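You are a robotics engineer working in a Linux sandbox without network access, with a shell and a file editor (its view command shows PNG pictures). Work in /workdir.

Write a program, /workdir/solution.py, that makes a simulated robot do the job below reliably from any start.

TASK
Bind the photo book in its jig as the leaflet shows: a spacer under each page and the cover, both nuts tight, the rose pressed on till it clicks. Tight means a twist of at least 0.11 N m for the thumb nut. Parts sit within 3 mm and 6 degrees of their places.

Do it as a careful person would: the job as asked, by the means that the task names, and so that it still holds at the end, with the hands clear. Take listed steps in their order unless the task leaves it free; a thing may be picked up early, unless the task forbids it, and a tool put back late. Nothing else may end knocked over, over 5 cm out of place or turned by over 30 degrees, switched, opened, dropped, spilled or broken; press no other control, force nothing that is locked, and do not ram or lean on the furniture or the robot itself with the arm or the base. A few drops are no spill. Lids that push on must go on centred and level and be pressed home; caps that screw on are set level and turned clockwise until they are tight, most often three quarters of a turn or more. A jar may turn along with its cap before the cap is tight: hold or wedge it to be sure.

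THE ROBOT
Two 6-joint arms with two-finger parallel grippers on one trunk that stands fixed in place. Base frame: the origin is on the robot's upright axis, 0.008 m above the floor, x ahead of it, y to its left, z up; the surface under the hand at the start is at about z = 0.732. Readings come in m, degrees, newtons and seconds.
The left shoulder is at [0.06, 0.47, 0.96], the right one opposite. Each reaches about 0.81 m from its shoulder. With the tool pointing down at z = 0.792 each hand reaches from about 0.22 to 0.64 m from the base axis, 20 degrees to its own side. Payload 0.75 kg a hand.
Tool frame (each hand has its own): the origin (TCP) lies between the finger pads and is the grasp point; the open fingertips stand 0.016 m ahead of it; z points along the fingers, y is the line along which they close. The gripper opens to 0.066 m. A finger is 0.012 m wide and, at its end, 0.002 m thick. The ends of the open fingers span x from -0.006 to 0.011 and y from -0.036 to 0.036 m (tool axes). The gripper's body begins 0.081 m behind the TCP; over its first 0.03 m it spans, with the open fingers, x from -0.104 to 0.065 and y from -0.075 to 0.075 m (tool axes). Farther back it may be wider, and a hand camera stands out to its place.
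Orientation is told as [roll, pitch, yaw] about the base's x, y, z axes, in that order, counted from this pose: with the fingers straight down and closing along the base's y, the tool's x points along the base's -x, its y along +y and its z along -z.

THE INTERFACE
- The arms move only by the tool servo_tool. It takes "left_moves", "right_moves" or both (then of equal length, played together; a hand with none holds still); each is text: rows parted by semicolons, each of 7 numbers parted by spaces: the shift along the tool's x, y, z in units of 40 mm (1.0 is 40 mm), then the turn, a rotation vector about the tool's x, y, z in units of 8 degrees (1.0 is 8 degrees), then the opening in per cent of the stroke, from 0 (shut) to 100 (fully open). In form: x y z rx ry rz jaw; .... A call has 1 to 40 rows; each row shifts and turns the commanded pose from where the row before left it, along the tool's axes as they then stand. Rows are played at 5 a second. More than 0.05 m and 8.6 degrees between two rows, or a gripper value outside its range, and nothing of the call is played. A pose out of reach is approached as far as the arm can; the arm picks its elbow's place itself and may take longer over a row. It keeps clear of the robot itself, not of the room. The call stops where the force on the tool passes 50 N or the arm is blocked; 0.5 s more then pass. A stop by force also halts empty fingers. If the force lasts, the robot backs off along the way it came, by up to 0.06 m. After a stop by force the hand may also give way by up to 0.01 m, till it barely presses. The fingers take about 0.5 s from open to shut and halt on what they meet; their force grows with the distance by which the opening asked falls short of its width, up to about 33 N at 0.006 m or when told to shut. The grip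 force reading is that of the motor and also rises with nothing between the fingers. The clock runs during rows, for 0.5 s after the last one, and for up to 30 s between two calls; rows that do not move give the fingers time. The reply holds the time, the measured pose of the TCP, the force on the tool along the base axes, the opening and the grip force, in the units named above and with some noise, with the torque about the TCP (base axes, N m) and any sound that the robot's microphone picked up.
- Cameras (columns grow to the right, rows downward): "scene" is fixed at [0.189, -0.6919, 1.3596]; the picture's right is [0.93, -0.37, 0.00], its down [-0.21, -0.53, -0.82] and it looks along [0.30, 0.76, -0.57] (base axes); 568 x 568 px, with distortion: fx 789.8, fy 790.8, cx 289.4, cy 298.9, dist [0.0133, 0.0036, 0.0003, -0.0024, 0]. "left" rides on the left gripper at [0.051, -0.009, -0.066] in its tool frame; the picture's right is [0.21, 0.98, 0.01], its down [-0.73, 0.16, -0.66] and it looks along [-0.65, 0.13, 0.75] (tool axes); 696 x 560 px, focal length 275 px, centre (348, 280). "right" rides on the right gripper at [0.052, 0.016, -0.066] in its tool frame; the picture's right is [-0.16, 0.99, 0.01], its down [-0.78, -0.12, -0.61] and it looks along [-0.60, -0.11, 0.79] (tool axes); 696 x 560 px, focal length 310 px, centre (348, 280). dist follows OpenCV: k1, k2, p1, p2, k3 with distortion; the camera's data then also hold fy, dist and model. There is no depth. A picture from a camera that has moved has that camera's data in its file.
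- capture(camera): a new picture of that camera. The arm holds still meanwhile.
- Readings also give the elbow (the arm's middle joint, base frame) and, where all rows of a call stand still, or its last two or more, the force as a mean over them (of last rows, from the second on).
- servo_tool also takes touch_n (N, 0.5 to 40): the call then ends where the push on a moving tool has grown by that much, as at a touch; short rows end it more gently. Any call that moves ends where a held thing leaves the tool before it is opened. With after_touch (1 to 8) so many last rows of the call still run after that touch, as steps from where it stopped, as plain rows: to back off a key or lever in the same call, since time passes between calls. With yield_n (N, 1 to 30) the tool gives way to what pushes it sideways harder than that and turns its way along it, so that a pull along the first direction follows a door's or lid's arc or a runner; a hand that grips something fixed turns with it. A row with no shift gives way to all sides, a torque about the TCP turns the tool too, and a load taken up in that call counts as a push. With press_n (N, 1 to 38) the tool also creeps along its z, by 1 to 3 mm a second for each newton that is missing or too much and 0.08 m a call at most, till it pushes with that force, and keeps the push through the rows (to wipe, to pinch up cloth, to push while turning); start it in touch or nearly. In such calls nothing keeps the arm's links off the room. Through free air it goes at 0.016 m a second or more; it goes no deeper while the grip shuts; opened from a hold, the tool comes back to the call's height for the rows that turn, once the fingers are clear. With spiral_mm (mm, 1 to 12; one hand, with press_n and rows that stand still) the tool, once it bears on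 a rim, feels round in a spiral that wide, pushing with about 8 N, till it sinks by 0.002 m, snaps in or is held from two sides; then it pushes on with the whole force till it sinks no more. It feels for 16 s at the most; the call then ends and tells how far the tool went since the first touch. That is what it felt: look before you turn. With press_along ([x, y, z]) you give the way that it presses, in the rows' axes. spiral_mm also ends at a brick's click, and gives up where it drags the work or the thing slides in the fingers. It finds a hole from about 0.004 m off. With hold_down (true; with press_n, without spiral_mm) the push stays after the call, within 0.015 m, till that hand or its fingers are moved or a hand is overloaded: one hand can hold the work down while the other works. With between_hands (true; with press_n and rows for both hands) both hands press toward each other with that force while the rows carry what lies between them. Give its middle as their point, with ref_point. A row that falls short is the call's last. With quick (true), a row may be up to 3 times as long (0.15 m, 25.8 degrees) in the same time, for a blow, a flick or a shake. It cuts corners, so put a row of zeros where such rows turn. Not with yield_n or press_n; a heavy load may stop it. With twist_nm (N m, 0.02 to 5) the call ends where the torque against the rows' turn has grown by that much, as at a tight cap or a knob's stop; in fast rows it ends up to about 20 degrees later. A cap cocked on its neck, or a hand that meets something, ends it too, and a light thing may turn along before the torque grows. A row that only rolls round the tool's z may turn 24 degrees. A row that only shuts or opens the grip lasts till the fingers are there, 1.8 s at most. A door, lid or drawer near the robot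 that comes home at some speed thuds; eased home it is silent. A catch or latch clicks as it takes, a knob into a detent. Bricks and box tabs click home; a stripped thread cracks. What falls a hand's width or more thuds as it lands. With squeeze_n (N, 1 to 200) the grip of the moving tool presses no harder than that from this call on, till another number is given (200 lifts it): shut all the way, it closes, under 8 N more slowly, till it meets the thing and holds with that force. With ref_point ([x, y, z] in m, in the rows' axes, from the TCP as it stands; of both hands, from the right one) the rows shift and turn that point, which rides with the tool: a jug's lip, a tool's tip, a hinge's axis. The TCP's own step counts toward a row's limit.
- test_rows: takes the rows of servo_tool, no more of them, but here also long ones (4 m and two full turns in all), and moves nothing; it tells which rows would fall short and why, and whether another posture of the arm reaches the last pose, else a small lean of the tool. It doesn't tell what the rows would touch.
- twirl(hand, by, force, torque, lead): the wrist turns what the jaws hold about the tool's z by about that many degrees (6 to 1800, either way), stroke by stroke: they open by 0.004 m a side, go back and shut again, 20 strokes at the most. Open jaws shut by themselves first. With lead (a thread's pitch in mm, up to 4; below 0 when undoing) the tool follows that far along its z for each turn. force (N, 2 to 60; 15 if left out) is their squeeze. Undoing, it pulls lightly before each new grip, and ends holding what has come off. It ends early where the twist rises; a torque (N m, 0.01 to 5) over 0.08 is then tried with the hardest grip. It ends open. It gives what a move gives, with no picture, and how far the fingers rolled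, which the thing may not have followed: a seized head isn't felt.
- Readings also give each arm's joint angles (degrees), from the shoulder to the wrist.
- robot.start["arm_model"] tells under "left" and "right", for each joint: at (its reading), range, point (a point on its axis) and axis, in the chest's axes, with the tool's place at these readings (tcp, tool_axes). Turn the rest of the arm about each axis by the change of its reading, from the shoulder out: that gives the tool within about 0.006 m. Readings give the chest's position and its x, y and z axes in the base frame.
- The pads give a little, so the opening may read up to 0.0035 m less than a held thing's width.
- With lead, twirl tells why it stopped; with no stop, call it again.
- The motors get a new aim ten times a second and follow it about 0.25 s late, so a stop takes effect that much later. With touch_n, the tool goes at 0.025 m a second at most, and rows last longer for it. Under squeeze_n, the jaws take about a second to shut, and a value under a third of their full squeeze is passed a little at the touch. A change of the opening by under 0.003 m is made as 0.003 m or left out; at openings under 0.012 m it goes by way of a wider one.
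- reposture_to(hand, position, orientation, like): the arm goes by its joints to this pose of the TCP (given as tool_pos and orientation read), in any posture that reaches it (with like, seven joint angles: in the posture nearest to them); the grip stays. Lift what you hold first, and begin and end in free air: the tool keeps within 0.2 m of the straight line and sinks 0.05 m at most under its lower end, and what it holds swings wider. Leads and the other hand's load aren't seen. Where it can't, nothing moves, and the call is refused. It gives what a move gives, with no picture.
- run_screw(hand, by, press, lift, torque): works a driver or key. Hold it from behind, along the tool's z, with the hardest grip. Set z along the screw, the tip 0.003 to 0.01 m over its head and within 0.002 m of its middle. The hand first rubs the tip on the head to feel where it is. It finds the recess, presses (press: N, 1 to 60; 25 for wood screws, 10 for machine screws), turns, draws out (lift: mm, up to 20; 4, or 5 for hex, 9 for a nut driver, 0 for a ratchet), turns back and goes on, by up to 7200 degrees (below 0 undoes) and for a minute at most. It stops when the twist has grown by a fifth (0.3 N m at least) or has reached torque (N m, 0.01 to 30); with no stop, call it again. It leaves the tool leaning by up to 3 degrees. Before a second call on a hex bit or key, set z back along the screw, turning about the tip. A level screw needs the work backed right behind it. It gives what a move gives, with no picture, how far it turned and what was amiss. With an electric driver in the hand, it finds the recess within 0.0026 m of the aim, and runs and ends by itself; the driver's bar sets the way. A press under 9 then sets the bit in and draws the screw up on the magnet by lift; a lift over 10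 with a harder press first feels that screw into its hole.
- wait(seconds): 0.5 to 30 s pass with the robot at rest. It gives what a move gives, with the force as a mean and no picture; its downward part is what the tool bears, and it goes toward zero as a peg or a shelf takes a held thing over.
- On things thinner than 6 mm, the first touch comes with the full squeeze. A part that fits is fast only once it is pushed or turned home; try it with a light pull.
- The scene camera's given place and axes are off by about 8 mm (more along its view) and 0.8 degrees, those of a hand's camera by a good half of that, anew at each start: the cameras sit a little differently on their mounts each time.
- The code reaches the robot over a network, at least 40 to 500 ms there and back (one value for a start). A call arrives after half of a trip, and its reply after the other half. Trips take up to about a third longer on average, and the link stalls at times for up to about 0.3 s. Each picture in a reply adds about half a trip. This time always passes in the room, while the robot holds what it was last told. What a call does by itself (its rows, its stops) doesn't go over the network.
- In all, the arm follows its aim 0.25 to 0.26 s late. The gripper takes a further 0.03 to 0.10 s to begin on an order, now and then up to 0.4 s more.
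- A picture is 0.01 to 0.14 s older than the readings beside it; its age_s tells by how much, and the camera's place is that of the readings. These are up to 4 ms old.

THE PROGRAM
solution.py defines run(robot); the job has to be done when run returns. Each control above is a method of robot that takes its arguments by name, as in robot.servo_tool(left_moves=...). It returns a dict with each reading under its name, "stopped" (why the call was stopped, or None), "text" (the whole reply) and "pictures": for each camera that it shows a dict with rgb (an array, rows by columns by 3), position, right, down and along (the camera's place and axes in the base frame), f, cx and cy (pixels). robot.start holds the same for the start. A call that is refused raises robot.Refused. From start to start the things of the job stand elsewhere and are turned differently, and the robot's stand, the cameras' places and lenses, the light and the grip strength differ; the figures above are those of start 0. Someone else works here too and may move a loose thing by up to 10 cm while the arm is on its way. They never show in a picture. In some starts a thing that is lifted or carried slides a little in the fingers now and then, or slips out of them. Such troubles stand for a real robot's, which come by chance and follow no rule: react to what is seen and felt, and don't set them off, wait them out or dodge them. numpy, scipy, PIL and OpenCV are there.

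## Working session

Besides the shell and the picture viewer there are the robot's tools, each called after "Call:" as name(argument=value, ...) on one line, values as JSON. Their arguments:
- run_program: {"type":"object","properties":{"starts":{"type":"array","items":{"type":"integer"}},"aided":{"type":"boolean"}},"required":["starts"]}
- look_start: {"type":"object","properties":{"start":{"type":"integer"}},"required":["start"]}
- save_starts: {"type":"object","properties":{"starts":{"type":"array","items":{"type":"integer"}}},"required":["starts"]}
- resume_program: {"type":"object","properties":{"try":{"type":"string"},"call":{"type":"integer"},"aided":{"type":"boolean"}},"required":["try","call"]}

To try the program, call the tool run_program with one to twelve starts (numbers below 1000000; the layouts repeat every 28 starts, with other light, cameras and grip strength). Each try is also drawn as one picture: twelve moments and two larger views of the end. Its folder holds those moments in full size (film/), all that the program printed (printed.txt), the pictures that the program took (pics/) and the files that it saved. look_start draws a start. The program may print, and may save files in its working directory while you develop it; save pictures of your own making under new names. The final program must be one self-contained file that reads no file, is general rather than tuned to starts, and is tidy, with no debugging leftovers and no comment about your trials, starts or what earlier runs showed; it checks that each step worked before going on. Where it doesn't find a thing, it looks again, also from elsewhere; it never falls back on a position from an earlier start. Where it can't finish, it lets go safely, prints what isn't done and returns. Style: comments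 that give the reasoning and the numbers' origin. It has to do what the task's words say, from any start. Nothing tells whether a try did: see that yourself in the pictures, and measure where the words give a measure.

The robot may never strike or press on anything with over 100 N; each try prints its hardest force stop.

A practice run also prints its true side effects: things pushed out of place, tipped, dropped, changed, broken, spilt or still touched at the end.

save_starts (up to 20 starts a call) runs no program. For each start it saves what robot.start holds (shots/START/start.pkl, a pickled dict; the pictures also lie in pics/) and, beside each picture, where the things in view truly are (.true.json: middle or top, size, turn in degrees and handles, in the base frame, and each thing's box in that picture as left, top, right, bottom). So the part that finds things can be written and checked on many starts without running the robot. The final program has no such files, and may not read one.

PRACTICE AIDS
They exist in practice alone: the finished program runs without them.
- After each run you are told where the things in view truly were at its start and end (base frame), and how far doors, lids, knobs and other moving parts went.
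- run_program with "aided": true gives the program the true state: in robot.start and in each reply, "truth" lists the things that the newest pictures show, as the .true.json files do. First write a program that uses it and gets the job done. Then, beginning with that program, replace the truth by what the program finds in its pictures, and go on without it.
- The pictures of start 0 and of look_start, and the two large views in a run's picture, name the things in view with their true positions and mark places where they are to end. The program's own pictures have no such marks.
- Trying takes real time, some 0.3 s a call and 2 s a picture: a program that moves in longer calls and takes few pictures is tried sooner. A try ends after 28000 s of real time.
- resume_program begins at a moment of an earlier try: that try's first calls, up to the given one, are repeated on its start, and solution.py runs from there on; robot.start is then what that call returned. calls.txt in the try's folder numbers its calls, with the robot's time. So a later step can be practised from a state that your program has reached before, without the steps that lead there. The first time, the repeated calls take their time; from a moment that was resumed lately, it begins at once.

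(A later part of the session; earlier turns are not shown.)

Call:
run_program(starts=[0,5,8,11,12,15,16,17,35,42])

```text
start 0: the program crashed; ended at 1899 s after 975 calls; force stops 0; side effects: flip nut is still touched; picture: runs/031_start0/film.png
truly, at the start (base frame, m): spacer strip middle [0.301, 0.062, 0.733], turned 2.0 degrees; book page middle [0.51, -0.247, 0.745], turned 68.0 degrees; spacer strip middle [0.308, -0.004, 0.744], turned -2.0 degrees; book page middle [0.31, 0.158, 0.744], turned 93.0 degrees; spacer strip middle [0.306, -0.039, 0.744], turned 10.0 degrees; book page middle [0.402, 0.159, 0.744], turned -105.0 degrees; spacer strip middle [0.303, -0.063, 0.744], turned 1.0 degrees; book page middle [0.44, -0.195, 0.745], turned 86.0 degrees; spacer strip middle [0.316, -0.11, 0.744], turned 16.0 degrees; book cover middle [0.508, 0.168, 0.742], turned -8.0 degrees; thumb nut middle [0.596, -0.052, 0.737], turned -133.0 degrees; thumb nut middle [0.621, -0.22, 0.737], turned -175.0 degrees; rose button middle [0.574, -0.007, 0.739], turned -81.0 degrees; rose pot middle [0.457, 0.376, 0.746], turned -96.0 degrees; rose pot middle [0.398, 0.32, 0.746], turned -50.0 degrees; chimney middle [0.419, 0.402, 0.748], turned -111.0 degrees
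truly, at the end (base frame, m): spacer strip middle [0.498, -0.032, 0.762], turned 94.0 degrees; book page middle [0.479, -0.034, 0.741], turned -86.0 degrees; spacer strip middle [0.498, -0.032, 0.743], turned -86.0 degrees; book page middle [0.479, -0.034, 0.748], turned -86.0 degrees; spacer strip middle [0.497, -0.032, 0.749], turned -86.0 degrees; book page middle [0.479, -0.034, 0.754], turned -86.0 degrees; spacer strip middle [0.497, -0.032, 0.756], turned -86.0 degrees; book page middle [0.479, -0.033, 0.761], turned -86.0 degrees; book cover middle [0.479, -0.033, 0.768], turned -86.0 degrees; thumb nut middle [0.495, 0.001, 0.773], turned 10.0 degrees; thumb nut middle [0.5, -0.066, 0.772], turned -67.0 degrees; rose button middle [0.574, -0.007, 0.739], turned -81.0 degrees; book back board middle [0.479, -0.034, 0.753], turned -86.0 degrees; board rest middle [0.401, 0.16, 0.736], turned -89.0 degrees; board rest middle [0.314, -0.063, 0.737], turned 6.0 degrees; board rest middle [0.469, -0.224, 0.737], turned -126.0 degrees
truly, parts that move: pink mailer left inner wall turns from 90 (shut) to 0 (open) degrees: -0 at the start, -0 to -0 on the way, -0 at the end; pink mailer left front ear turns from 90 (shut) to 0 (open) degrees: -0 at the start, -0 to -0 on the way, -0 at the end; pink mailer front wall turns from 90 (shut) to 0 (open) degrees: 0 at the start, 0 to 0 on the way, 0 at the end; pink mailer left outer wall turns from 90 (shut) to 0 (open) degrees: -0 at the start, -0 to -0 on the way, -0 at the end; pink mailer left wall top turns from 90 (shut) to 0 (open) degrees: -0 at the start, -0 to -0 on the way, -0 at the end
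Looking again, since the fingers did not get down beside the part.
dev time limit

start 5: the program ran to its end; ended at 1627 s after 992 calls; force stops 0; side effects: none; picture: runs/031_start5/film.png
truly, at the start (base frame, m): spacer strip middle [0.32, 0.131, 0.752], turned 23.0 degrees; book page middle [0.464, -0.161, 0.754], turned 114.0 degrees; spacer strip middle [0.336, 0.065, 0.752], turned 7.0 degrees; book page middle [0.317, 0.249, 0.753], turned 96.0 degrees; spacer strip middle [0.338, 0.001, 0.752], turned -3.0 degrees; book page middle [0.379, -0.165, 0.754], turned 110.0 degrees; spacer strip middle [0.345, -0.031, 0.752], turned 18.0 degrees; book page middle [0.479, 0.212, 0.753], turned 91.0 degrees; spacer strip middle [0.36, -0.055, 0.752], turned 28.0 degrees; book cover middle [0.396, 0.255, 0.753], turned -89.0 degrees; thumb nut middle [0.273, -0.251, 0.745], turned -26.0 degrees; thumb nut middle [0.578, -0.067, 0.745], turned 120.0 degrees; rose button middle [0.525, 0.154, 0.747], turned 92.0 degrees; rose pot middle [0.399, 0.372, 0.756], turned -36.0 degrees; dress form middle [0.305, 0.358, 0.756], turned -45.0 degrees; shop counter middle [0.274, 0.399, 0.754], turned -120.0 degrees
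truly, at the end (base frame, m): spacer strip middle [0.471, 0.027, 0.75], turned 81.0 degrees; book page middle [0.452, 0.03, 0.755], turned -99.0 degrees; spacer strip middle [0.47, 0.028, 0.757], turned 81.0 degrees; book page middle [0.452, 0.03, 0.762], turned -99.0 degrees; spacer strip middle [0.47, 0.027, 0.763], turned 81.0 degrees; book page middle [0.452, 0.03, 0.768], turned -99.0 degrees; spacer strip middle [0.47, 0.028, 0.77], turned -99.0 degrees; book page middle [0.452, 0.031, 0.775], turned -99.0 degrees; spacer strip middle [0.471, 0.028, 0.776], turned 81.0 degrees; book cover middle [0.452, 0.031, 0.782], turned -99.0 degrees; thumb nut middle [0.465, -0.006, 0.787], turned 62.0 degrees; thumb nut middle [0.476, 0.061, 0.789], turned -20.0 degrees; rose button middle [0.525, 0.154, 0.747], turned 92.0 degrees; shop counter middle [0.274, 0.399, 0.754], turned -120.0 degrees; pink mailer left front ear middle [0.319, -0.443, 0.741], turned to -0.0 degrees (shut 90.0, open 0.0); dress form middle [0.305, 0.358, 0.756], turned -45.0 degrees
truly, parts that move: pink mailer left inner wall turns from 90 (shut) to 0 (open) degrees: -0 at the start, -0 to -0 on the way, -0 at the end; pink mailer left front ear turns from 90 (shut) to 0 (open) degrees: -0 at the start, -0 to -0 on the way, -0 at the end; pink mailer front wall turns from 90 (shut) to 0 (open) degrees: 0 at the start, 0 to 0 on the way, 0 at the end; pink mailer left outer wall turns from 90 (shut) to 0 (open) degrees: -0 at the start, -0 to -0 on the way, -0 at the end; pink mailer left wall top turns from 90 (shut) to 0 (open) degrees: -0 at the start, -0 to -0 on the way, -0 at the end
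Looking again, since there is no room for the fingers.
Looking again, since a pose is out of the left arm's reach.
Also, a pose is out of the left arm's reach.
Looking again, since the book does not lie as it did.
Looking again, since the book does not lie as it did.
Looking again, since the book does not lie as it did.
Not done: nut, rose (4 tries at it failed).

start 8: the program crashed; ended at 2315 s after 1270 calls; force stops 0; side effects: flip nut is still touched; picture: runs/031_start8/film.png
truly, at the start (base frame, m): spacer strip middle [0.366, 0.087, 0.749], turned 14.0 degrees; book page middle [0.542, 0.183, 0.751], turned -104.0 degrees; spacer strip middle [0.391, 0.042, 0.749], turned 12.0 degrees; book page middle [0.46, -0.232, 0.752], turned 108.0 degrees; spacer strip middle [0.386, 0.02, 0.749], turned 10.0 degrees; book page middle [0.536, -0.206, 0.752], turned 109.0 degrees; spacer strip middle [0.404, -0.04, 0.749], turned 19.0 degrees; book page middle [0.372, 0.19, 0.751], turned -83.0 degrees; spacer strip middle [0.411, -0.093, 0.749], turned 14.0 degrees; book cover middle [0.463, 0.193, 0.751], turned -105.0 degrees; thumb nut middle [0.593, -0.067, 0.744], turned 102.0 degrees; thumb nut middle [0.561, 0.101, 0.744], turned 85.0 degrees; rose button middle [0.312, -0.071, 0.745], turned -142.0 degrees; board rest middle [0.501, -0.217, 0.743], turned -75.0 degrees; board rest middle [0.391, -0.016, 0.743], turned 0.0 degrees; pink mailer left inner wall middle [0.432, -0.339, 0.739], turned to -0.0 degrees (shut 90.0, open 0.0)
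truly, at the end (base frame, m): book page middle [0.534, 0.005, 0.748], turned -88.0 degrees; book page middle [0.534, 0.006, 0.755], turned -88.0 degrees; book page middle [0.534, 0.006, 0.761], turned -88.0 degrees; book page middle [0.534, 0.006, 0.768], turned -88.0 degrees; book cover middle [0.534, 0.005, 0.775], turned -87.0 degrees; thumb nut middle [0.554, -0.027, 0.779], turned -156.0 degrees; thumb nut middle [0.551, 0.04, 0.782], turned 10.0 degrees; rose button middle [0.312, -0.071, 0.745], turned -142.0 degrees; book back board middle [0.534, 0.006, 0.76], turned -88.0 degrees; board rest middle [0.391, -0.012, 0.743], turned -1.0 degrees; board rest middle [0.47, 0.188, 0.743], turned -93.0 degrees; book leaflet middle [0.805, 0.085, 0.871], turned -88.0 degrees; board rest middle [0.504, -0.215, 0.743], turned -76.0 degrees; pink mailer left front ear middle [0.35, -0.414, 0.739], turned to -0.0 degrees (shut 90.0, open 0.0); pink mailer front wall middle [0.344, -0.511, 0.739], turned to 0.0 degrees (shut 90.0, open 0.0); pink mailer left outer wall middle [0.429, -0.406, 0.739], turned to -0.0 degrees (shut 90.0, open 0.0)
truly, parts that move: pink mailer left inner wall turns from 90 (shut) to 0 (open) degrees: -0 at the start, -0 to -0 on the way, -0 at the end; pink mailer left wall top turns from 90 (shut) to 0 (open) degrees: -0 at the start, -0 to -0 on the way, -0 at the end; pink mailer left front ear turns from 90 (shut) to 0 (open) degrees: -0 at the start, -0 to -0 on the way, -0 at the end; pink mailer left outer wall turns from 90 (shut) to 0 (open) degrees: -0 at the start, -0 to -0 on the way, -0 at the end; pink mailer front wall turns from 90 (shut) to 0 (open) degrees: 0 at the start, 0 to 0 on the way, 0 at the end
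Looking again, since the right arm stopped short: out of reach.
Looking again, since the right arm stopped short: out of reach.
Looking again, since the fingers did not get down beside the part.
Looking again, since the part did not go on.
dev time limit

start 11: the program ran to its end; ended at 1458 s after 871 calls; force stops 0; side effects: none; picture: runs/031_start11/film.png
truly, at the start (base frame, m): spacer strip middle [0.371, -0.041, 0.753], turned 20.0 degrees; book page middle [0.517, -0.353, 0.755], turned 105.0 degrees; spacer strip middle [0.357, -0.081, 0.753], turned 16.0 degrees; book page middle [0.398, 0.067, 0.755], turned -89.0 degrees; spacer strip middle [0.379, -0.144, 0.753], turned 8.0 degrees; book page middle [0.588, 0.066, 0.755], turned 97.0 degrees; spacer strip middle [0.369, -0.187, 0.753], turned 5.0 degrees; book page middle [0.494, 0.061, 0.755], turned -82.0 degrees; spacer strip middle [0.373, -0.235, 0.751], turned 5.0 degrees; book cover middle [0.428, -0.366, 0.755], turned -68.0 degrees; thumb nut middle [0.316, -0.293, 0.747], turned 132.0 degrees; thumb nut middle [0.276, -0.184, 0.747], turned 170.0 degrees; rose button middle [0.614, -0.128, 0.749], turned 78.0 degrees; dress form middle [0.388, 0.196, 0.757], turned -130.0 degrees; board rest middle [0.493, 0.066, 0.747], turned -93.0 degrees; board rest middle [0.357, -0.129, 0.746], turned -14.0 degrees
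truly, at the end (base frame, m): book page middle [0.503, -0.157, 0.751], turned -95.0 degrees; book page middle [0.504, -0.157, 0.758], turned -95.0 degrees; spacer strip middle [0.523, -0.159, 0.766], turned -95.0 degrees; book page middle [0.504, -0.157, 0.765], turned -95.0 degrees; spacer strip middle [0.523, -0.159, 0.773], turned -95.0 degrees; book page middle [0.504, -0.157, 0.772], turned -95.0 degrees; book cover middle [0.504, -0.157, 0.779], turned -95.0 degrees; thumb nut middle [0.526, -0.124, 0.784], turned -53.0 degrees; thumb nut middle [0.52, -0.194, 0.784], turned -26.0 degrees; rose button middle [0.496, -0.156, 0.786], turned 150.0 degrees; pink mailer left inner wall middle [0.372, -0.503, 0.743], turned to -0.0 degrees (shut 90.0, open 0.0); pink mailer left wall top middle [0.372, -0.536, 0.743], turned to -0.0 degrees (shut 90.0, open 0.0); pink mailer left front ear middle [0.295, -0.584, 0.743], turned to -0.0 degrees (shut 90.0, open 0.0); pink mailer left outer wall middle [0.373, -0.57, 0.743], turned to -0.0 degrees (shut 90.0, open 0.0); board rest middle [0.474, -0.366, 0.746], turned -73.0 degrees; pink mailer left back ear middle [0.451, -0.582, 0.743], turned to 0.0 degrees (shut 90.0, open 0.0)
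truly, parts that move: pink mailer left front ear turns from 90 (shut) to 0 (open) degrees: -0 at the start, -0 to -0 on the way, -0 at the end; pink mailer left back ear turns from 90 (shut) to 0 (open) degrees: 0 at the start, 0 to 0 on the way, 0 at the end; pink mailer left inner wall turns from 90 (shut) to 0 (open) degrees: -0 at the start, -0 to -0 on the way, -0 at the end; pink mailer left wall top turns from 90 (shut) to 0 (open) degrees: -0 at the start, -0 to -0 on the way, -0 at the end; pink mailer left outer wall turns from 90 (shut) to 0 (open) degrees: -0 at the start, -0 to -0 on the way, -0 at the end
The book is bound: both nuts are tight and the rose has clicked.

start 12: the program crashed; ended at 2144 s after 1177 calls; force stops 0; side effects: flip nut is still touched; picture: runs/031_start12/film.png
truly, at the start (base frame, m): spacer strip middle [0.388, 0.135, 0.758], turned -15.0 degrees; book page middle [0.458, -0.137, 0.761], turned 92.0 degrees; spacer strip middle [0.372, 0.105, 0.759], turned -18.0 degrees; book page middle [0.511, 0.238, 0.761], turned 102.0 degrees; spacer strip middle [0.361, 0.073, 0.759], turned -10.0 degrees; book page middle [0.363, -0.14, 0.761], turned -99.0 degrees; spacer strip middle [0.362, 0.023, 0.759], turned -11.0 degrees; book page middle [0.418, 0.227, 0.761], turned -65.0 degrees; spacer strip middle [0.349, -0.018, 0.759], turned -8.0 degrees; book cover middle [0.591, 0.25, 0.762], turned -85.0 degrees; thumb nut middle [0.535, -0.072, 0.753], turned 70.0 degrees; thumb nut middle [0.587, -0.05, 0.753], turned 23.0 degrees; rose button middle [0.562, -0.142, 0.755], turned 85.0 degrees; board rest middle [0.414, -0.141, 0.752], turned -90.0 degrees; board rest middle [0.348, 0.061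, 0.752], turned -9.0 degrees; pink mailer left inner wall middle [0.423, -0.286, 0.749], turned to -0.0 degrees (shut 90.0, open 0.0)
truly, at the end (base frame, m): spacer strip middle [0.529, 0.05, 0.765], turned -89.0 degrees; book page middle [0.51, 0.049, 0.757], turned -88.0 degrees; book page middle [0.51, 0.05, 0.764], turned -89.0 degrees; spacer strip middle [0.529, 0.05, 0.759], turned -89.0 degrees; book page middle [0.51, 0.05, 0.771], turned -89.0 degrees; spacer strip middle [0.529, 0.05, 0.779], turned -89.0 degrees; book page middle [0.51, 0.05, 0.777], turned -89.0 degrees; spacer strip middle [0.529, 0.05, 0.772], turned -89.0 degrees; book cover middle [0.51, 0.048, 0.784], turned -88.0 degrees; thumb nut middle [0.529, 0.015, 0.789], turned -144.0 degrees; thumb nut middle [0.528, 0.084, 0.79], turned 98.0 degrees; book back board middle [0.509, 0.049, 0.77], turned -89.0 degrees; board rest middle [0.514, 0.239, 0.752], turned -85.0 degrees; board rest middle [0.349, 0.061, 0.752], turned -9.0 degrees; book leaflet middle [0.782, 0.126, 0.88], turned -89.0 degrees; pink mailer front wall middle [0.326, -0.453, 0.749], turned to 0.0 degrees (shut 90.0, open 0.0)
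truly, parts that move: pink mailer left inner wall turns from 90 (shut) to 0 (open) degrees: -0 at the start, -0 to -0 on the way, -0 at the end; pink mailer left wall top turns from 90 (shut) to 0 (open) degrees: -0 at the start, -0 to -0 on the way, -0 at the end; pink mailer left front ear turns from 90 (shut) to 0 (open) degrees: -0 at the start, -0 to -0 on the way, -0 at the end; pink mailer left outer wall turns from 90 (shut) to 0 (open) degrees: -0 at the start, -0 to -0 on the way, -0 at the end; pink mailer left lid wing turns from 90 (shut) to 0 (open) degrees: 0 at the start, 0 to 0 on the way, 0 at the end; pink mailer front wall turns from 90 (shut) to 0 (open) degrees: 0 at the start, 0 to 0 on the way, 0 at the end
dev time limit

start 15: the program ran to its end; ended at 1688 s after 898 calls; force stops 0; side effects: none; picture: runs/031_start15/film.png
truly, at the start (base frame, m): spacer strip middle [0.291, -0.018, 0.745], turned -2.0 degrees; book page middle [0.321, 0.107, 0.745], turned -85.0 degrees; spacer strip middle [0.31, -0.064, 0.745], turned 28.0 degrees; book page middle [0.398, 0.105, 0.745], turned 100.0 degrees; spacer strip middle [0.304, -0.099, 0.745], turned 12.0 degrees; book page middle [0.478, 0.094, 0.745], turned -88.0 degrees; spacer strip middle [0.318, -0.126, 0.745], turned 17.0 degrees; book page middle [0.372, -0.299, 0.745], turned -95.0 degrees; spacer strip middle [0.323, -0.16, 0.745], turned 11.0 degrees; book cover middle [0.291, -0.287, 0.746], turned -93.0 degrees; thumb nut middle [0.482, -0.21, 0.738], turned 150.0 degrees; thumb nut middle [0.589, -0.199, 0.738], turned -84.0 degrees; rose button middle [0.573, -0.053, 0.74], turned -97.0 degrees; board rest middle [0.398, 0.102, 0.737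], turned -93.0 degrees; board rest middle [0.309, -0.094, 0.737], turned 10.0 degrees; dress form middle [0.376, 0.206, 0.749], turned -91.0 degrees
truly, at the end (base frame, m): spacer strip middle [0.474, -0.109, 0.75], turned -96.0 degrees; book page middle [0.455, -0.106, 0.742], turned -96.0 degrees; book page middle [0.455, -0.107, 0.749], turned -96.0 degrees; spacer strip middle [0.475, -0.108, 0.757], turned -95.0 degrees; book page middle [0.455, -0.107, 0.755], turned -95.0 degrees; book page middle [0.456, -0.107, 0.762], turned -95.0 degrees; spacer strip middle [0.475, -0.108, 0.763], turned -95.0 degrees; book cover middle [0.456, -0.107, 0.769], turned -95.0 degrees; thumb nut middle [0.471, -0.143, 0.774], turned -168.0 degrees; thumb nut middle [0.477, -0.074, 0.774], turned 93.0 degrees; rose button middle [0.448, -0.106, 0.776], turned -66.0 degrees; pink mailer left inner wall middle [0.242, -0.448, 0.733], turned to -0.0 degrees (shut 90.0, open 0.0); pink mailer left wall top middle [0.248, -0.481, 0.733], turned to -0.0 degrees (shut 90.0, open 0.0); pink mailer left back ear middle [0.334, -0.512, 0.733], turned to 0.0 degrees (shut 90.0, open 0.0); pink mailer left outer wall middle [0.255, -0.514, 0.733], turned to -0.0 degrees (shut 90.0, open 0.0); shop base middle [0.418, 0.473, 0.739], turned -69.0 degrees
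truly, parts that move: pink mailer left inner wall turns from 90 (shut) to 0 (open) degrees: -0 at the start, -0 to -0 on the way, -0 at the end; pink mailer left wall top turns from 90 (shut) to 0 (open) degrees: -0 at the start, -0 to -0 on the way, -0 at the end; pink mailer left back ear turns from 90 (shut) to 0 (open) degrees: 0 at the start, 0 to 0 on the way, 0 at the end; pink mailer left outer wall turns from 90 (shut) to 0 (open) degrees: -0 at the start, -0 to -0 on the way, -0 at the end
The book is bound: both nuts are tight and the rose has clicked.

start 16: the program ran to its end; ended at 1196 s after 673 calls; force stops 0; side effects: none; picture: runs/031_start16/film.png
truly, at the start (base frame, m): spacer strip middle [0.372, 0.101, 0.751], turned -1.0 degrees; book page middle [0.476, -0.188, 0.752], turned -56.0 degrees; spacer strip middle [0.374, 0.019, 0.751], turned -15.0 degrees; book page middle [0.366, 0.217, 0.753], turned 78.0 degrees; spacer strip middle [0.363, -0.016, 0.751], turned 5.0 degrees; book page middle [0.396, -0.23, 0.752], turned -36.0 degrees; spacer strip middle [0.39, -0.046, 0.751], turned 18.0 degrees; book page middle [0.551, 0.212, 0.753], turned 87.0 degrees; spacer strip middle [0.376, -0.115, 0.741], turned -1.0 degrees; book cover middle [0.452, 0.215, 0.754], turned 90.0 degrees; thumb nut middle [0.618, 0.038, 0.745], turned 130.0 degrees; thumb nut middle [0.594, -0.004, 0.745], turned 51.0 degrees; rose button middle [0.48, -0.072, 0.747], turned 87.0 degrees; board rest middle [0.374, 0.015, 0.744], turned -2.0 degrees; board rest middle [0.436, -0.206, 0.744], turned -63.0 degrees; dress form middle [0.355, 0.348, 0.755], turned -126.0 degrees
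truly, at the end (base frame, m): book page middle [0.529, 0.016, 0.756], turned -85.0 degrees; book page middle [0.529, 0.015, 0.763], turned -85.0 degrees; book page middle [0.529, 0.016, 0.77], turned -85.0 degrees; spacer strip middle [0.376, -0.115, 0.741], turned -1.0 degrees; book cover middle [0.446, 0.216, 0.754], turned 89.0 degrees; thumb nut middle [0.618, 0.038, 0.745], turned 130.0 degrees; thumb nut middle [0.594, -0.004, 0.745], turned 51.0 degrees; rose button middle [0.48, -0.072, 0.747], turned 87.0 degrees; shop counter middle [0.335, 0.4, 0.755], turned -49.0 degrees; dress form middle [0.355, 0.348, 0.755], turned -126.0 degrees; pink mailer left front ear middle [0.401, -0.417, 0.74], turned to -0.0 degrees (shut 90.0, open 0.0); chimney middle [0.455, 0.451, 0.755], turned -63.0 degrees; pink mailer front wall middle [0.423, -0.511, 0.74], turned to 0.0 degrees (shut 90.0, open 0.0); rose pot middle [0.465, 0.375, 0.754], turned -58.0 degrees; rose pot middle [0.5, 0.443, 0.754], turned -145.0 degrees; pink mailer left outer wall middle [0.473, -0.386, 0.74], turned to -0.0 degrees (shut 90.0, open 0.0)
truly, parts that move: pink mailer left inner wall turns from 90 (shut) to 0 (open) degrees: -0 at the start, -0 to -0 on the way, -0 at the end; pink mailer left wall top turns from 90 (shut) to 0 (open) degrees: -0 at the start, -0 to -0 on the way, -0 at the end; pink mailer left front ear turns from 90 (shut) to 0 (open) degrees: -0 at the start, -0 to -0 on the way, -0 at the end; pink mailer front wall turns from 90 (shut) to 0 (open) degrees: 0 at the start, 0 to 0 on the way, 0 at the end; pink mailer left outer wall turns from 90 (shut) to 0 (open) degrees: -0 at the start, -0 to -0 on the way, -0 at the end
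Looking again, since the fingers did not get down beside the part.
Looking again, since the fingers did not get down beside the part.
Looking again, since the fingers did not get down beside the part.
Looking again, since the fingers did not get down beside the part.
Looking again, since the fingers did not get down beside the part.
Looking again, since the fingers did not get down beside the part.
Looking again, since the fingers did not get down beside the part.
Not done: spacer, cover, nut, nut, rose (7 tries at it failed).

start 17: the program ran to its end; ended at 857 s after 503 calls; force stops 0; side effects: none; picture: runs/031_start17/film.png
truly, at the start (base frame, m): spacer strip middle [0.287, 0.198, 0.746], turned -7.0 degrees; book page middle [0.526, 0.259, 0.748], turned 73.0 degrees; spacer strip middle [0.292, 0.164, 0.746], turned 9.0 degrees; book page middle [0.43, 0.281, 0.748], turned -110.0 degrees; spacer strip middle [0.298, 0.089, 0.746], turned 16.0 degrees; book page middle [0.429, -0.093, 0.748], turned -74.0 degrees; spacer strip middle [0.299, 0.045, 0.746], turned 8.0 degrees; book page middle [0.339, 0.291, 0.748], turned 83.0 degrees; spacer strip middle [0.301, 0.021, 0.746], turned 1.0 degrees; book cover middle [0.345, -0.126, 0.748], turned -70.0 degrees; thumb nut middle [0.506, -0.058, 0.74], turned 112.0 degrees; thumb nut middle [0.262, -0.048, 0.74], turned -142.0 degrees; rose button middle [0.48, -0.025, 0.742], turned 53.0 degrees; board rest middle [0.389, -0.109, 0.74], turned -69.0 degrees; pink mailer left inner wall middle [0.42, -0.237, 0.736], turned to -0.0 degrees (shut 90.0, open 0.0); lace reel middle [0.478, -0.195, 0.744], turned 134.0 degrees
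truly, at the end (base frame, m): spacer strip middle [0.454, 0.075, 0.741], turned 93.0 degrees; book page middle [0.436, 0.075, 0.748], turned -87.0 degrees; spacer strip middle [0.455, 0.076, 0.753], turned 93.0 degrees; book page middle [0.437, 0.075, 0.754], turned -87.0 degrees; spacer strip middle [0.455, 0.076, 0.747], turned 93.0 degrees; book page middle [0.437, 0.075, 0.761], turned -88.0 degrees; spacer strip middle [0.457, 0.075, 0.766], turned 92.0 degrees; book page middle [0.439, 0.074, 0.767], turned -88.0 degrees; spacer strip middle [0.456, 0.075, 0.76], turned 92.0 degrees; book cover middle [0.439, 0.073, 0.774], turned -87.0 degrees; thumb nut middle [0.506, -0.058, 0.74], turned 112.0 degrees; thumb nut middle [0.459, 0.042, 0.777], turned 20.0 degrees; rose button middle [0.48, -0.025, 0.742], turned 53.0 degrees; shop counter middle [0.257, 0.473, 0.75], turned -121.0 degrees; chimney middle [0.367, 0.505, 0.752], turned -45.0 degrees; rose pot middle [0.376, 0.427, 0.749], turned -87.0 degrees
truly, parts that move: pink mailer left inner wall turns from 90 (shut) to 0 (open) degrees: -0 at the start, -0 to -0 on the way, -0 at the end; pink mailer left wall top turns from 90 (shut) to 0 (open) degrees: -0 at the start, -0 to -0 on the way, -0 at the end; pink mailer right outer wall turns from 90 (shut) to 0 (open) degrees: -0 at the start, -0 to -0 on the way, -0 at the end; pink mailer front wall turns from 90 (shut) to 0 (open) degrees: 0 at the start, 0 to 0 on the way, 0 at the end; pink mailer back wall turns from 90 (shut) to 0 (open) degrees: -0 at the start, -0 to -0 on the way, -0 at the end
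Looking again, since the book does not lie as it did.
Looking again, since the book does not lie as it did.
Looking again, since the book does not lie as it did.
Looking again, since the book does not lie as it did.
Not done: nut, nut, rose (4 tries at it failed).

start 35: the program did not end by itself; ended at 99 s after 42 calls; force stops 0; side effects: none; picture: runs/031_start35/film.png
truly, at the start (base frame, m): spacer strip middle [0.306, 0.159, 0.757], turned -4.0 degrees; book page middle [0.487, 0.262, 0.757], turned 74.0 degrees; spacer strip middle [0.31, 0.102, 0.757], turned 16.0 degrees; book page middle [0.394, -0.121, 0.757], turned -70.0 degrees; spacer strip middle [0.32, 0.073, 0.757], turned 14.0 degrees; book page middle [0.478, -0.103, 0.757], turned 93.0 degrees; spacer strip middle [0.33, 0.028, 0.757], turned 12.0 degrees; book page middle [0.4, 0.261, 0.757], turned 72.0 degrees; spacer strip middle [0.328, -0.015, 0.757], turned 12.0 degrees; book cover middle [0.575, 0.253, 0.758], turned -86.0 degrees; thumb nut middle [0.416, 0.085, 0.75], turned -78.0 degrees; thumb nut middle [0.602, 0.022, 0.75], turned 170.0 degrees; rose button middle [0.47, -0.023, 0.752], turned -4.0 degrees; board rest middle [0.439, -0.113, 0.749], turned -77.0 degrees; board rest middle [0.322, 0.059, 0.75], turned 21.0 degrees; pink mailer left inner wall middle [0.281, -0.296, 0.746], turned to -0.0 degrees (shut 90.0, open 0.0)
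truly, at the end (base frame, m): spacer strip middle [0.306, 0.159, 0.757], turned -4.0 degrees; book page middle [0.487, 0.262, 0.757], turned 74.0 degrees; spacer strip middle [0.31, 0.102, 0.757], turned 16.0 degrees; book page middle [0.394, -0.121, 0.757], turned -70.0 degrees; spacer strip middle [0.32, 0.073, 0.757], turned 14.0 degrees; book page middle [0.478, -0.103, 0.757], turned 93.0 degrees; spacer strip middle [0.33, 0.028, 0.757], turned 12.0 degrees; book page middle [0.4, 0.261, 0.757], turned 72.0 degrees; spacer strip middle [0.328, -0.015, 0.757], turned 12.0 degrees; book cover middle [0.575, 0.253, 0.758], turned -86.0 degrees; thumb nut middle [0.416, 0.085, 0.75], turned -78.0 degrees; thumb nut middle [0.602, 0.022, 0.75], turned 170.0 degrees; rose button middle [0.47, -0.023, 0.752], turned -4.0 degrees; book back board middle [0.481, 0.077, 0.767], turned -84.0 degrees; board rest middle [0.322, 0.059, 0.75], turned 21.0 degrees; board rest middle [0.489, 0.261, 0.749], turned -91.0 degrees
truly, parts that move: pink mailer left inner wall turns from 90 (shut) to 0 (open) degrees: -0 at the start, -0 to -0 on the way, -0 at the end; pink mailer left lid wing turns from 90 (shut) to 0 (open) degrees: 0 at the start, 0 to 0 on the way, 0 at the end; pink mailer front wall turns from 90 (shut) to 0 (open) degrees: 0 at the start, 0 to 0 on the way, 0 at the end

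start 42: the program ran to its end; ended at 1555 s after 1013 calls; force stops 0; side effects: none; picture: runs/031_start42/film.png
truly, at the start (base frame, m): spacer strip middle [0.33, 0.115, 0.74], turned -20.0 degrees; book page middle [0.302, 0.224, 0.751], turned 81.0 degrees; spacer strip middle [0.314, 0.07, 0.749], turned -20.0 degrees; book page middle [0.423, -0.188, 0.75], turned -77.0 degrees; spacer strip middle [0.3, 0.046, 0.75], turned -33.0 degrees; book page middle [0.325, -0.207, 0.75], turned -82.0 degrees; spacer strip middle [0.278, -0.004, 0.75], turned -27.0 degrees; book page middle [0.383, 0.21, 0.751], turned -92.0 degrees; spacer strip middle [0.266, -0.064, 0.747], turned -20.0 degrees; book cover middle [0.489, 0.196, 0.752], turned -81.0 degrees; thumb nut middle [0.531, 0.129, 0.743], turned 129.0 degrees; thumb nut middle [0.534, -0.002, 0.743], turned -176.0 degrees; rose button middle [0.528, -0.04, 0.745], turned 83.0 degrees; board rest middle [0.3, -0.016, 0.743], turned 12.0 degrees; board rest middle [0.376, -0.199, 0.742], turned -84.0 degrees; board rest middle [0.389, 0.209, 0.743], turned -100.0 degrees
truly, at the end (base frame, m): spacer strip middle [0.469, 0.001, 0.742], turned 85.0 degrees; book page middle [0.45, 0.003, 0.748], turned -95.0 degrees; spacer strip middle [0.469, 0.001, 0.762], turned 85.0 degrees; book page middle [0.45, 0.003, 0.754], turned -96.0 degrees; spacer strip middle [0.469, 0.001, 0.749], turned -96.0 degrees; book page middle [0.451, 0.004, 0.761], turned -95.0 degrees; spacer strip middle [0.469, 0.001, 0.756], turned -96.0 degrees; book page middle [0.451, 0.003, 0.768], turned -95.0 degrees; spacer strip middle [0.469, 0.002, 0.769], turned -95.0 degrees; book cover middle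 [0.451, 0.004, 0.775], turned -95.0 degrees; thumb nut middle [0.467, -0.033, 0.779], turned -164.0 degrees; thumb nut middle [0.473, 0.036, 0.779], turned -171.0 degrees; rose button middle [0.443, 0.004, 0.782], turned 108.0 degrees; shop counter middle [0.354, 0.438, 0.752], turned -75.0 degrees; pink mailer back wall middle [0.326, -0.483, 0.739], turned to -0.0 degrees (shut 90.0, open 0.0); pink mailer left back ear middle [0.276, -0.4, 0.739], turned to 0.0 degrees (shut 90.0, open 0.0)
truly, parts that move: pink mailer lid turns from 90 (shut) to 0 (open) degrees: -0 at the start, -0 to -0 on the way, -0 at the end; pink mailer left lid wing turns from 90 (shut) to 0 (open) degrees: 0 at the start, 0 to 0 on the way, 0 at the end; pink mailer tuck flap turns from 90 (shut) to 0 (open) degrees: -0 at the start, -0 to -0 on the way, -0 at the end; pink mailer back wall turns from 90 (shut) to 0 (open) degrees: -0 at the start, -0 to -0 on the way, -0 at the end; pink mailer left back ear turns from 90 (shut) to 0 (open) degrees: 0 at the start, 0 to 0 on the way, 0 at the end
The book is bound: both nuts are tight and the rose has clicked.
```

```bash
cd /workdir && ls && wc -l src/*.py && cat build.sh h.py && ls runs | tail -20
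```

```text
__pycache__
an12.py
build.sh
cal
cal18.py
cal5.pkl
dev.py
e10.py
e11.py
e3.py
e4.py
e5.py
e6.py
e7.py
e8.py
e9.py
ed.py
exp2.py
exp2r.py
fake.py
fing.py
fitk.py
h.py
hy.py
hy2.py
hy3.py
hy4.py
jigpx.py
kf.py
kf2.py
kin.py
lag.py
log.pkl
meas.py
mkstate.py
mont.py
o1
o2
pics
replay.py
res.py
runs
sfm.py
shots
simarm.py
sm.py
solution.py
src
src_bak21
st7.py
start0
state2.pkl
stiff.py
t.py
t2.py
t3.py
t4.py
t5.py
t6.py
t7.py
t8.py
t9.py
th.py
tq.py
tr.py
tw.py
v
  180 src/a_kin.py
  168 src/b_view.py
  126 src/c_fit.py
  253 src/d_arm.py
   39 src/e_survey.py
   40 src/f_parts.py
  165 src/g_seek.py
  255 src/h_plan.py
  285 src/i_hand.py
   46 src/j_leaf.py
  134 src/k_job.py
 1691 total
#!/bin/bash
# build.sh [extra files]
cd /workdir; cat src/*.py "$@" > solution.py; python -m py_compile solution.py

import pickle,os,time
T0=time.time();LIMIT=65*60
np.set_printoptions(suppress=True,linewidth=200,precision=2)
U=np.array([MM]*3+[DEG]*3)
LOG=open('log.txt','w')
def log(*a): print('%3d'%NSNAP[0],*a,file=LOG,flush=True)
NSNAP=[0]
def snap(v,name,things=(),scale=1):
    im=cv2.resize(v.rgb[...,::-1],None,fx=1.5,fy=1.5,interpolation=cv2.INTER_CUBIC)
    for sh,T in things:
        r=sh.edges(put(inv(T),v.T[:3,3])/MM/scale);px=v.pixels(put(T,r[:,:3]*MM*scale))
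        for x in (px[v.sees(px)]+.5)*1.5-.5: cv2.circle(im,tuple((x*8).round().astype(int).tolist()),7,(0,255,0),-1,cv2.LINE_AA,3)
    cv2.putText(im,f'{NSNAP[0]} {name}',(5,25),0,.9,(0,0,255),2)
    cv2.imwrite(f's{NSNAP[0]:03d}.jpg',im);pickle.dump((dict(v.__dict__,chain=v.chain.__dict__,field=None),name,[T for _,T in things],scale),open(f's{NSNAP[0]:03d}.pkl','wb'));log('        #',NSNAP[0]) if 0 else 0;NSNAP[0]+=1
CALLS=[0]
def keep(job,views):
    ch=[a.chain for a in job.arms]
    pickle.dump(([c.__dict__ for c in ch],[dict(v.__dict__,chain=ch.index(v.chain),field=None,free=None) for v in views]),open('views.pkl','wb'))
    B=job.bench;log('bench',B.book[:3,3]/MM,'%.1f'%(heading(B.book)/DEG),'scale %.3f'%B.scale,len(B.loose))
    for p in B.loose: log('   ',p.name,p.T[:3,3]/MM,'%.0f %.0f'%(heading(p.T)/DEG,lean(p.T)/DEG))
def save(job,todo):
    B=job.bench;name='at%02d'%(13-len(todo));log('SAVED',name,'call',CALLS[0],'t',max(a.reply['t'] for a in job.arms))
    pickle.dump((dict(B.__dict__,loose=[p.__dict__ for p in B.loose],bound=[p.__dict__ for p in B.bound]),[(dict(a.__dict__,robot=None,chain=None,slack=None,reply={k:v for k,v in a.reply.items() if k!='pictures'}),a.chain.__dict__,a.slack.__dict__) for a in job.arms],list(todo),CALLS[0]),open(name+'.pkl','wb'))
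def mk(c,d): o=c.__new__(c);o.__dict__.update(d);return o
def restore(robot,path):
    b,A,todo,CALLS[0]=pickle.load(open(path,'rb'));B=mk(Bench,b);B.loose=[mk(Part,p) for p in B.loose];B.bound=[mk(Part,p) for p in B.bound]
    arms=[mk(Arm,dict(d,robot=robot,chain=mk(Chain,c),slack=mk(Slack,s))) for d,c,s in A]
    return mk(Job,dict(arms=arms,bench=B,hands={a:Hand(a,B) for a in arms},dice=np.random.default_rng(0))),todo
def state(a): r=a.reply;return 'op %.1f gf %.1f F %s M %s'%(a.opening/MM,r[a.side+'_grip_force'],r[a.side+'_contact_force'],r[a.side+'_torque'])
TRACE=[]
_play=Arm.play
def play(self,poses,**k):
    if os.path.exists('/workdir/STOP') or time.time()-T0>LIMIT: dump();raise SystemExit('dev time limit')
    try: _play(self,poses,**k)
    finally:
        TRACE.append(dict(side=self.side,cmd=self.command.copy(),aim=self.aim,q=self.q.copy(),n=len(poses),x=self.slack.x.copy(),reply={a:b for a,b in self.reply.items() if a not in('pictures','truth')}))
        if len(TRACE)%50==0: dump()
def dump(): pickle.dump(TRACE,open('trace.pkl','wb'))
Arm.play=play
import atexit;atexit.register(dump)
def truth(robot,side,name,near):
    r=robot.capture(camera=side);t=[t for t in r.get('truth',[]) if name in t['name']]
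    if not t: return None
    t=min(t,key=lambda t:norm(np.array(t['centre'])-near));return t['centre'],t['yaw'],t['tilt'],t['foot_top_z']
def extra(r):
    return [l for l in r['text'].split('\n') if not l.startswith(('t:','left','right','chest'))]
024_start4
025_start4
026_start4
027_start4
028_start4
029_start4
030_start14
030_start2
030_start4
030_start7
031_start0
031_start11
031_start12
031_start15
031_start16
031_start17
031_start35
031_start42
031_start5
031_start8
```

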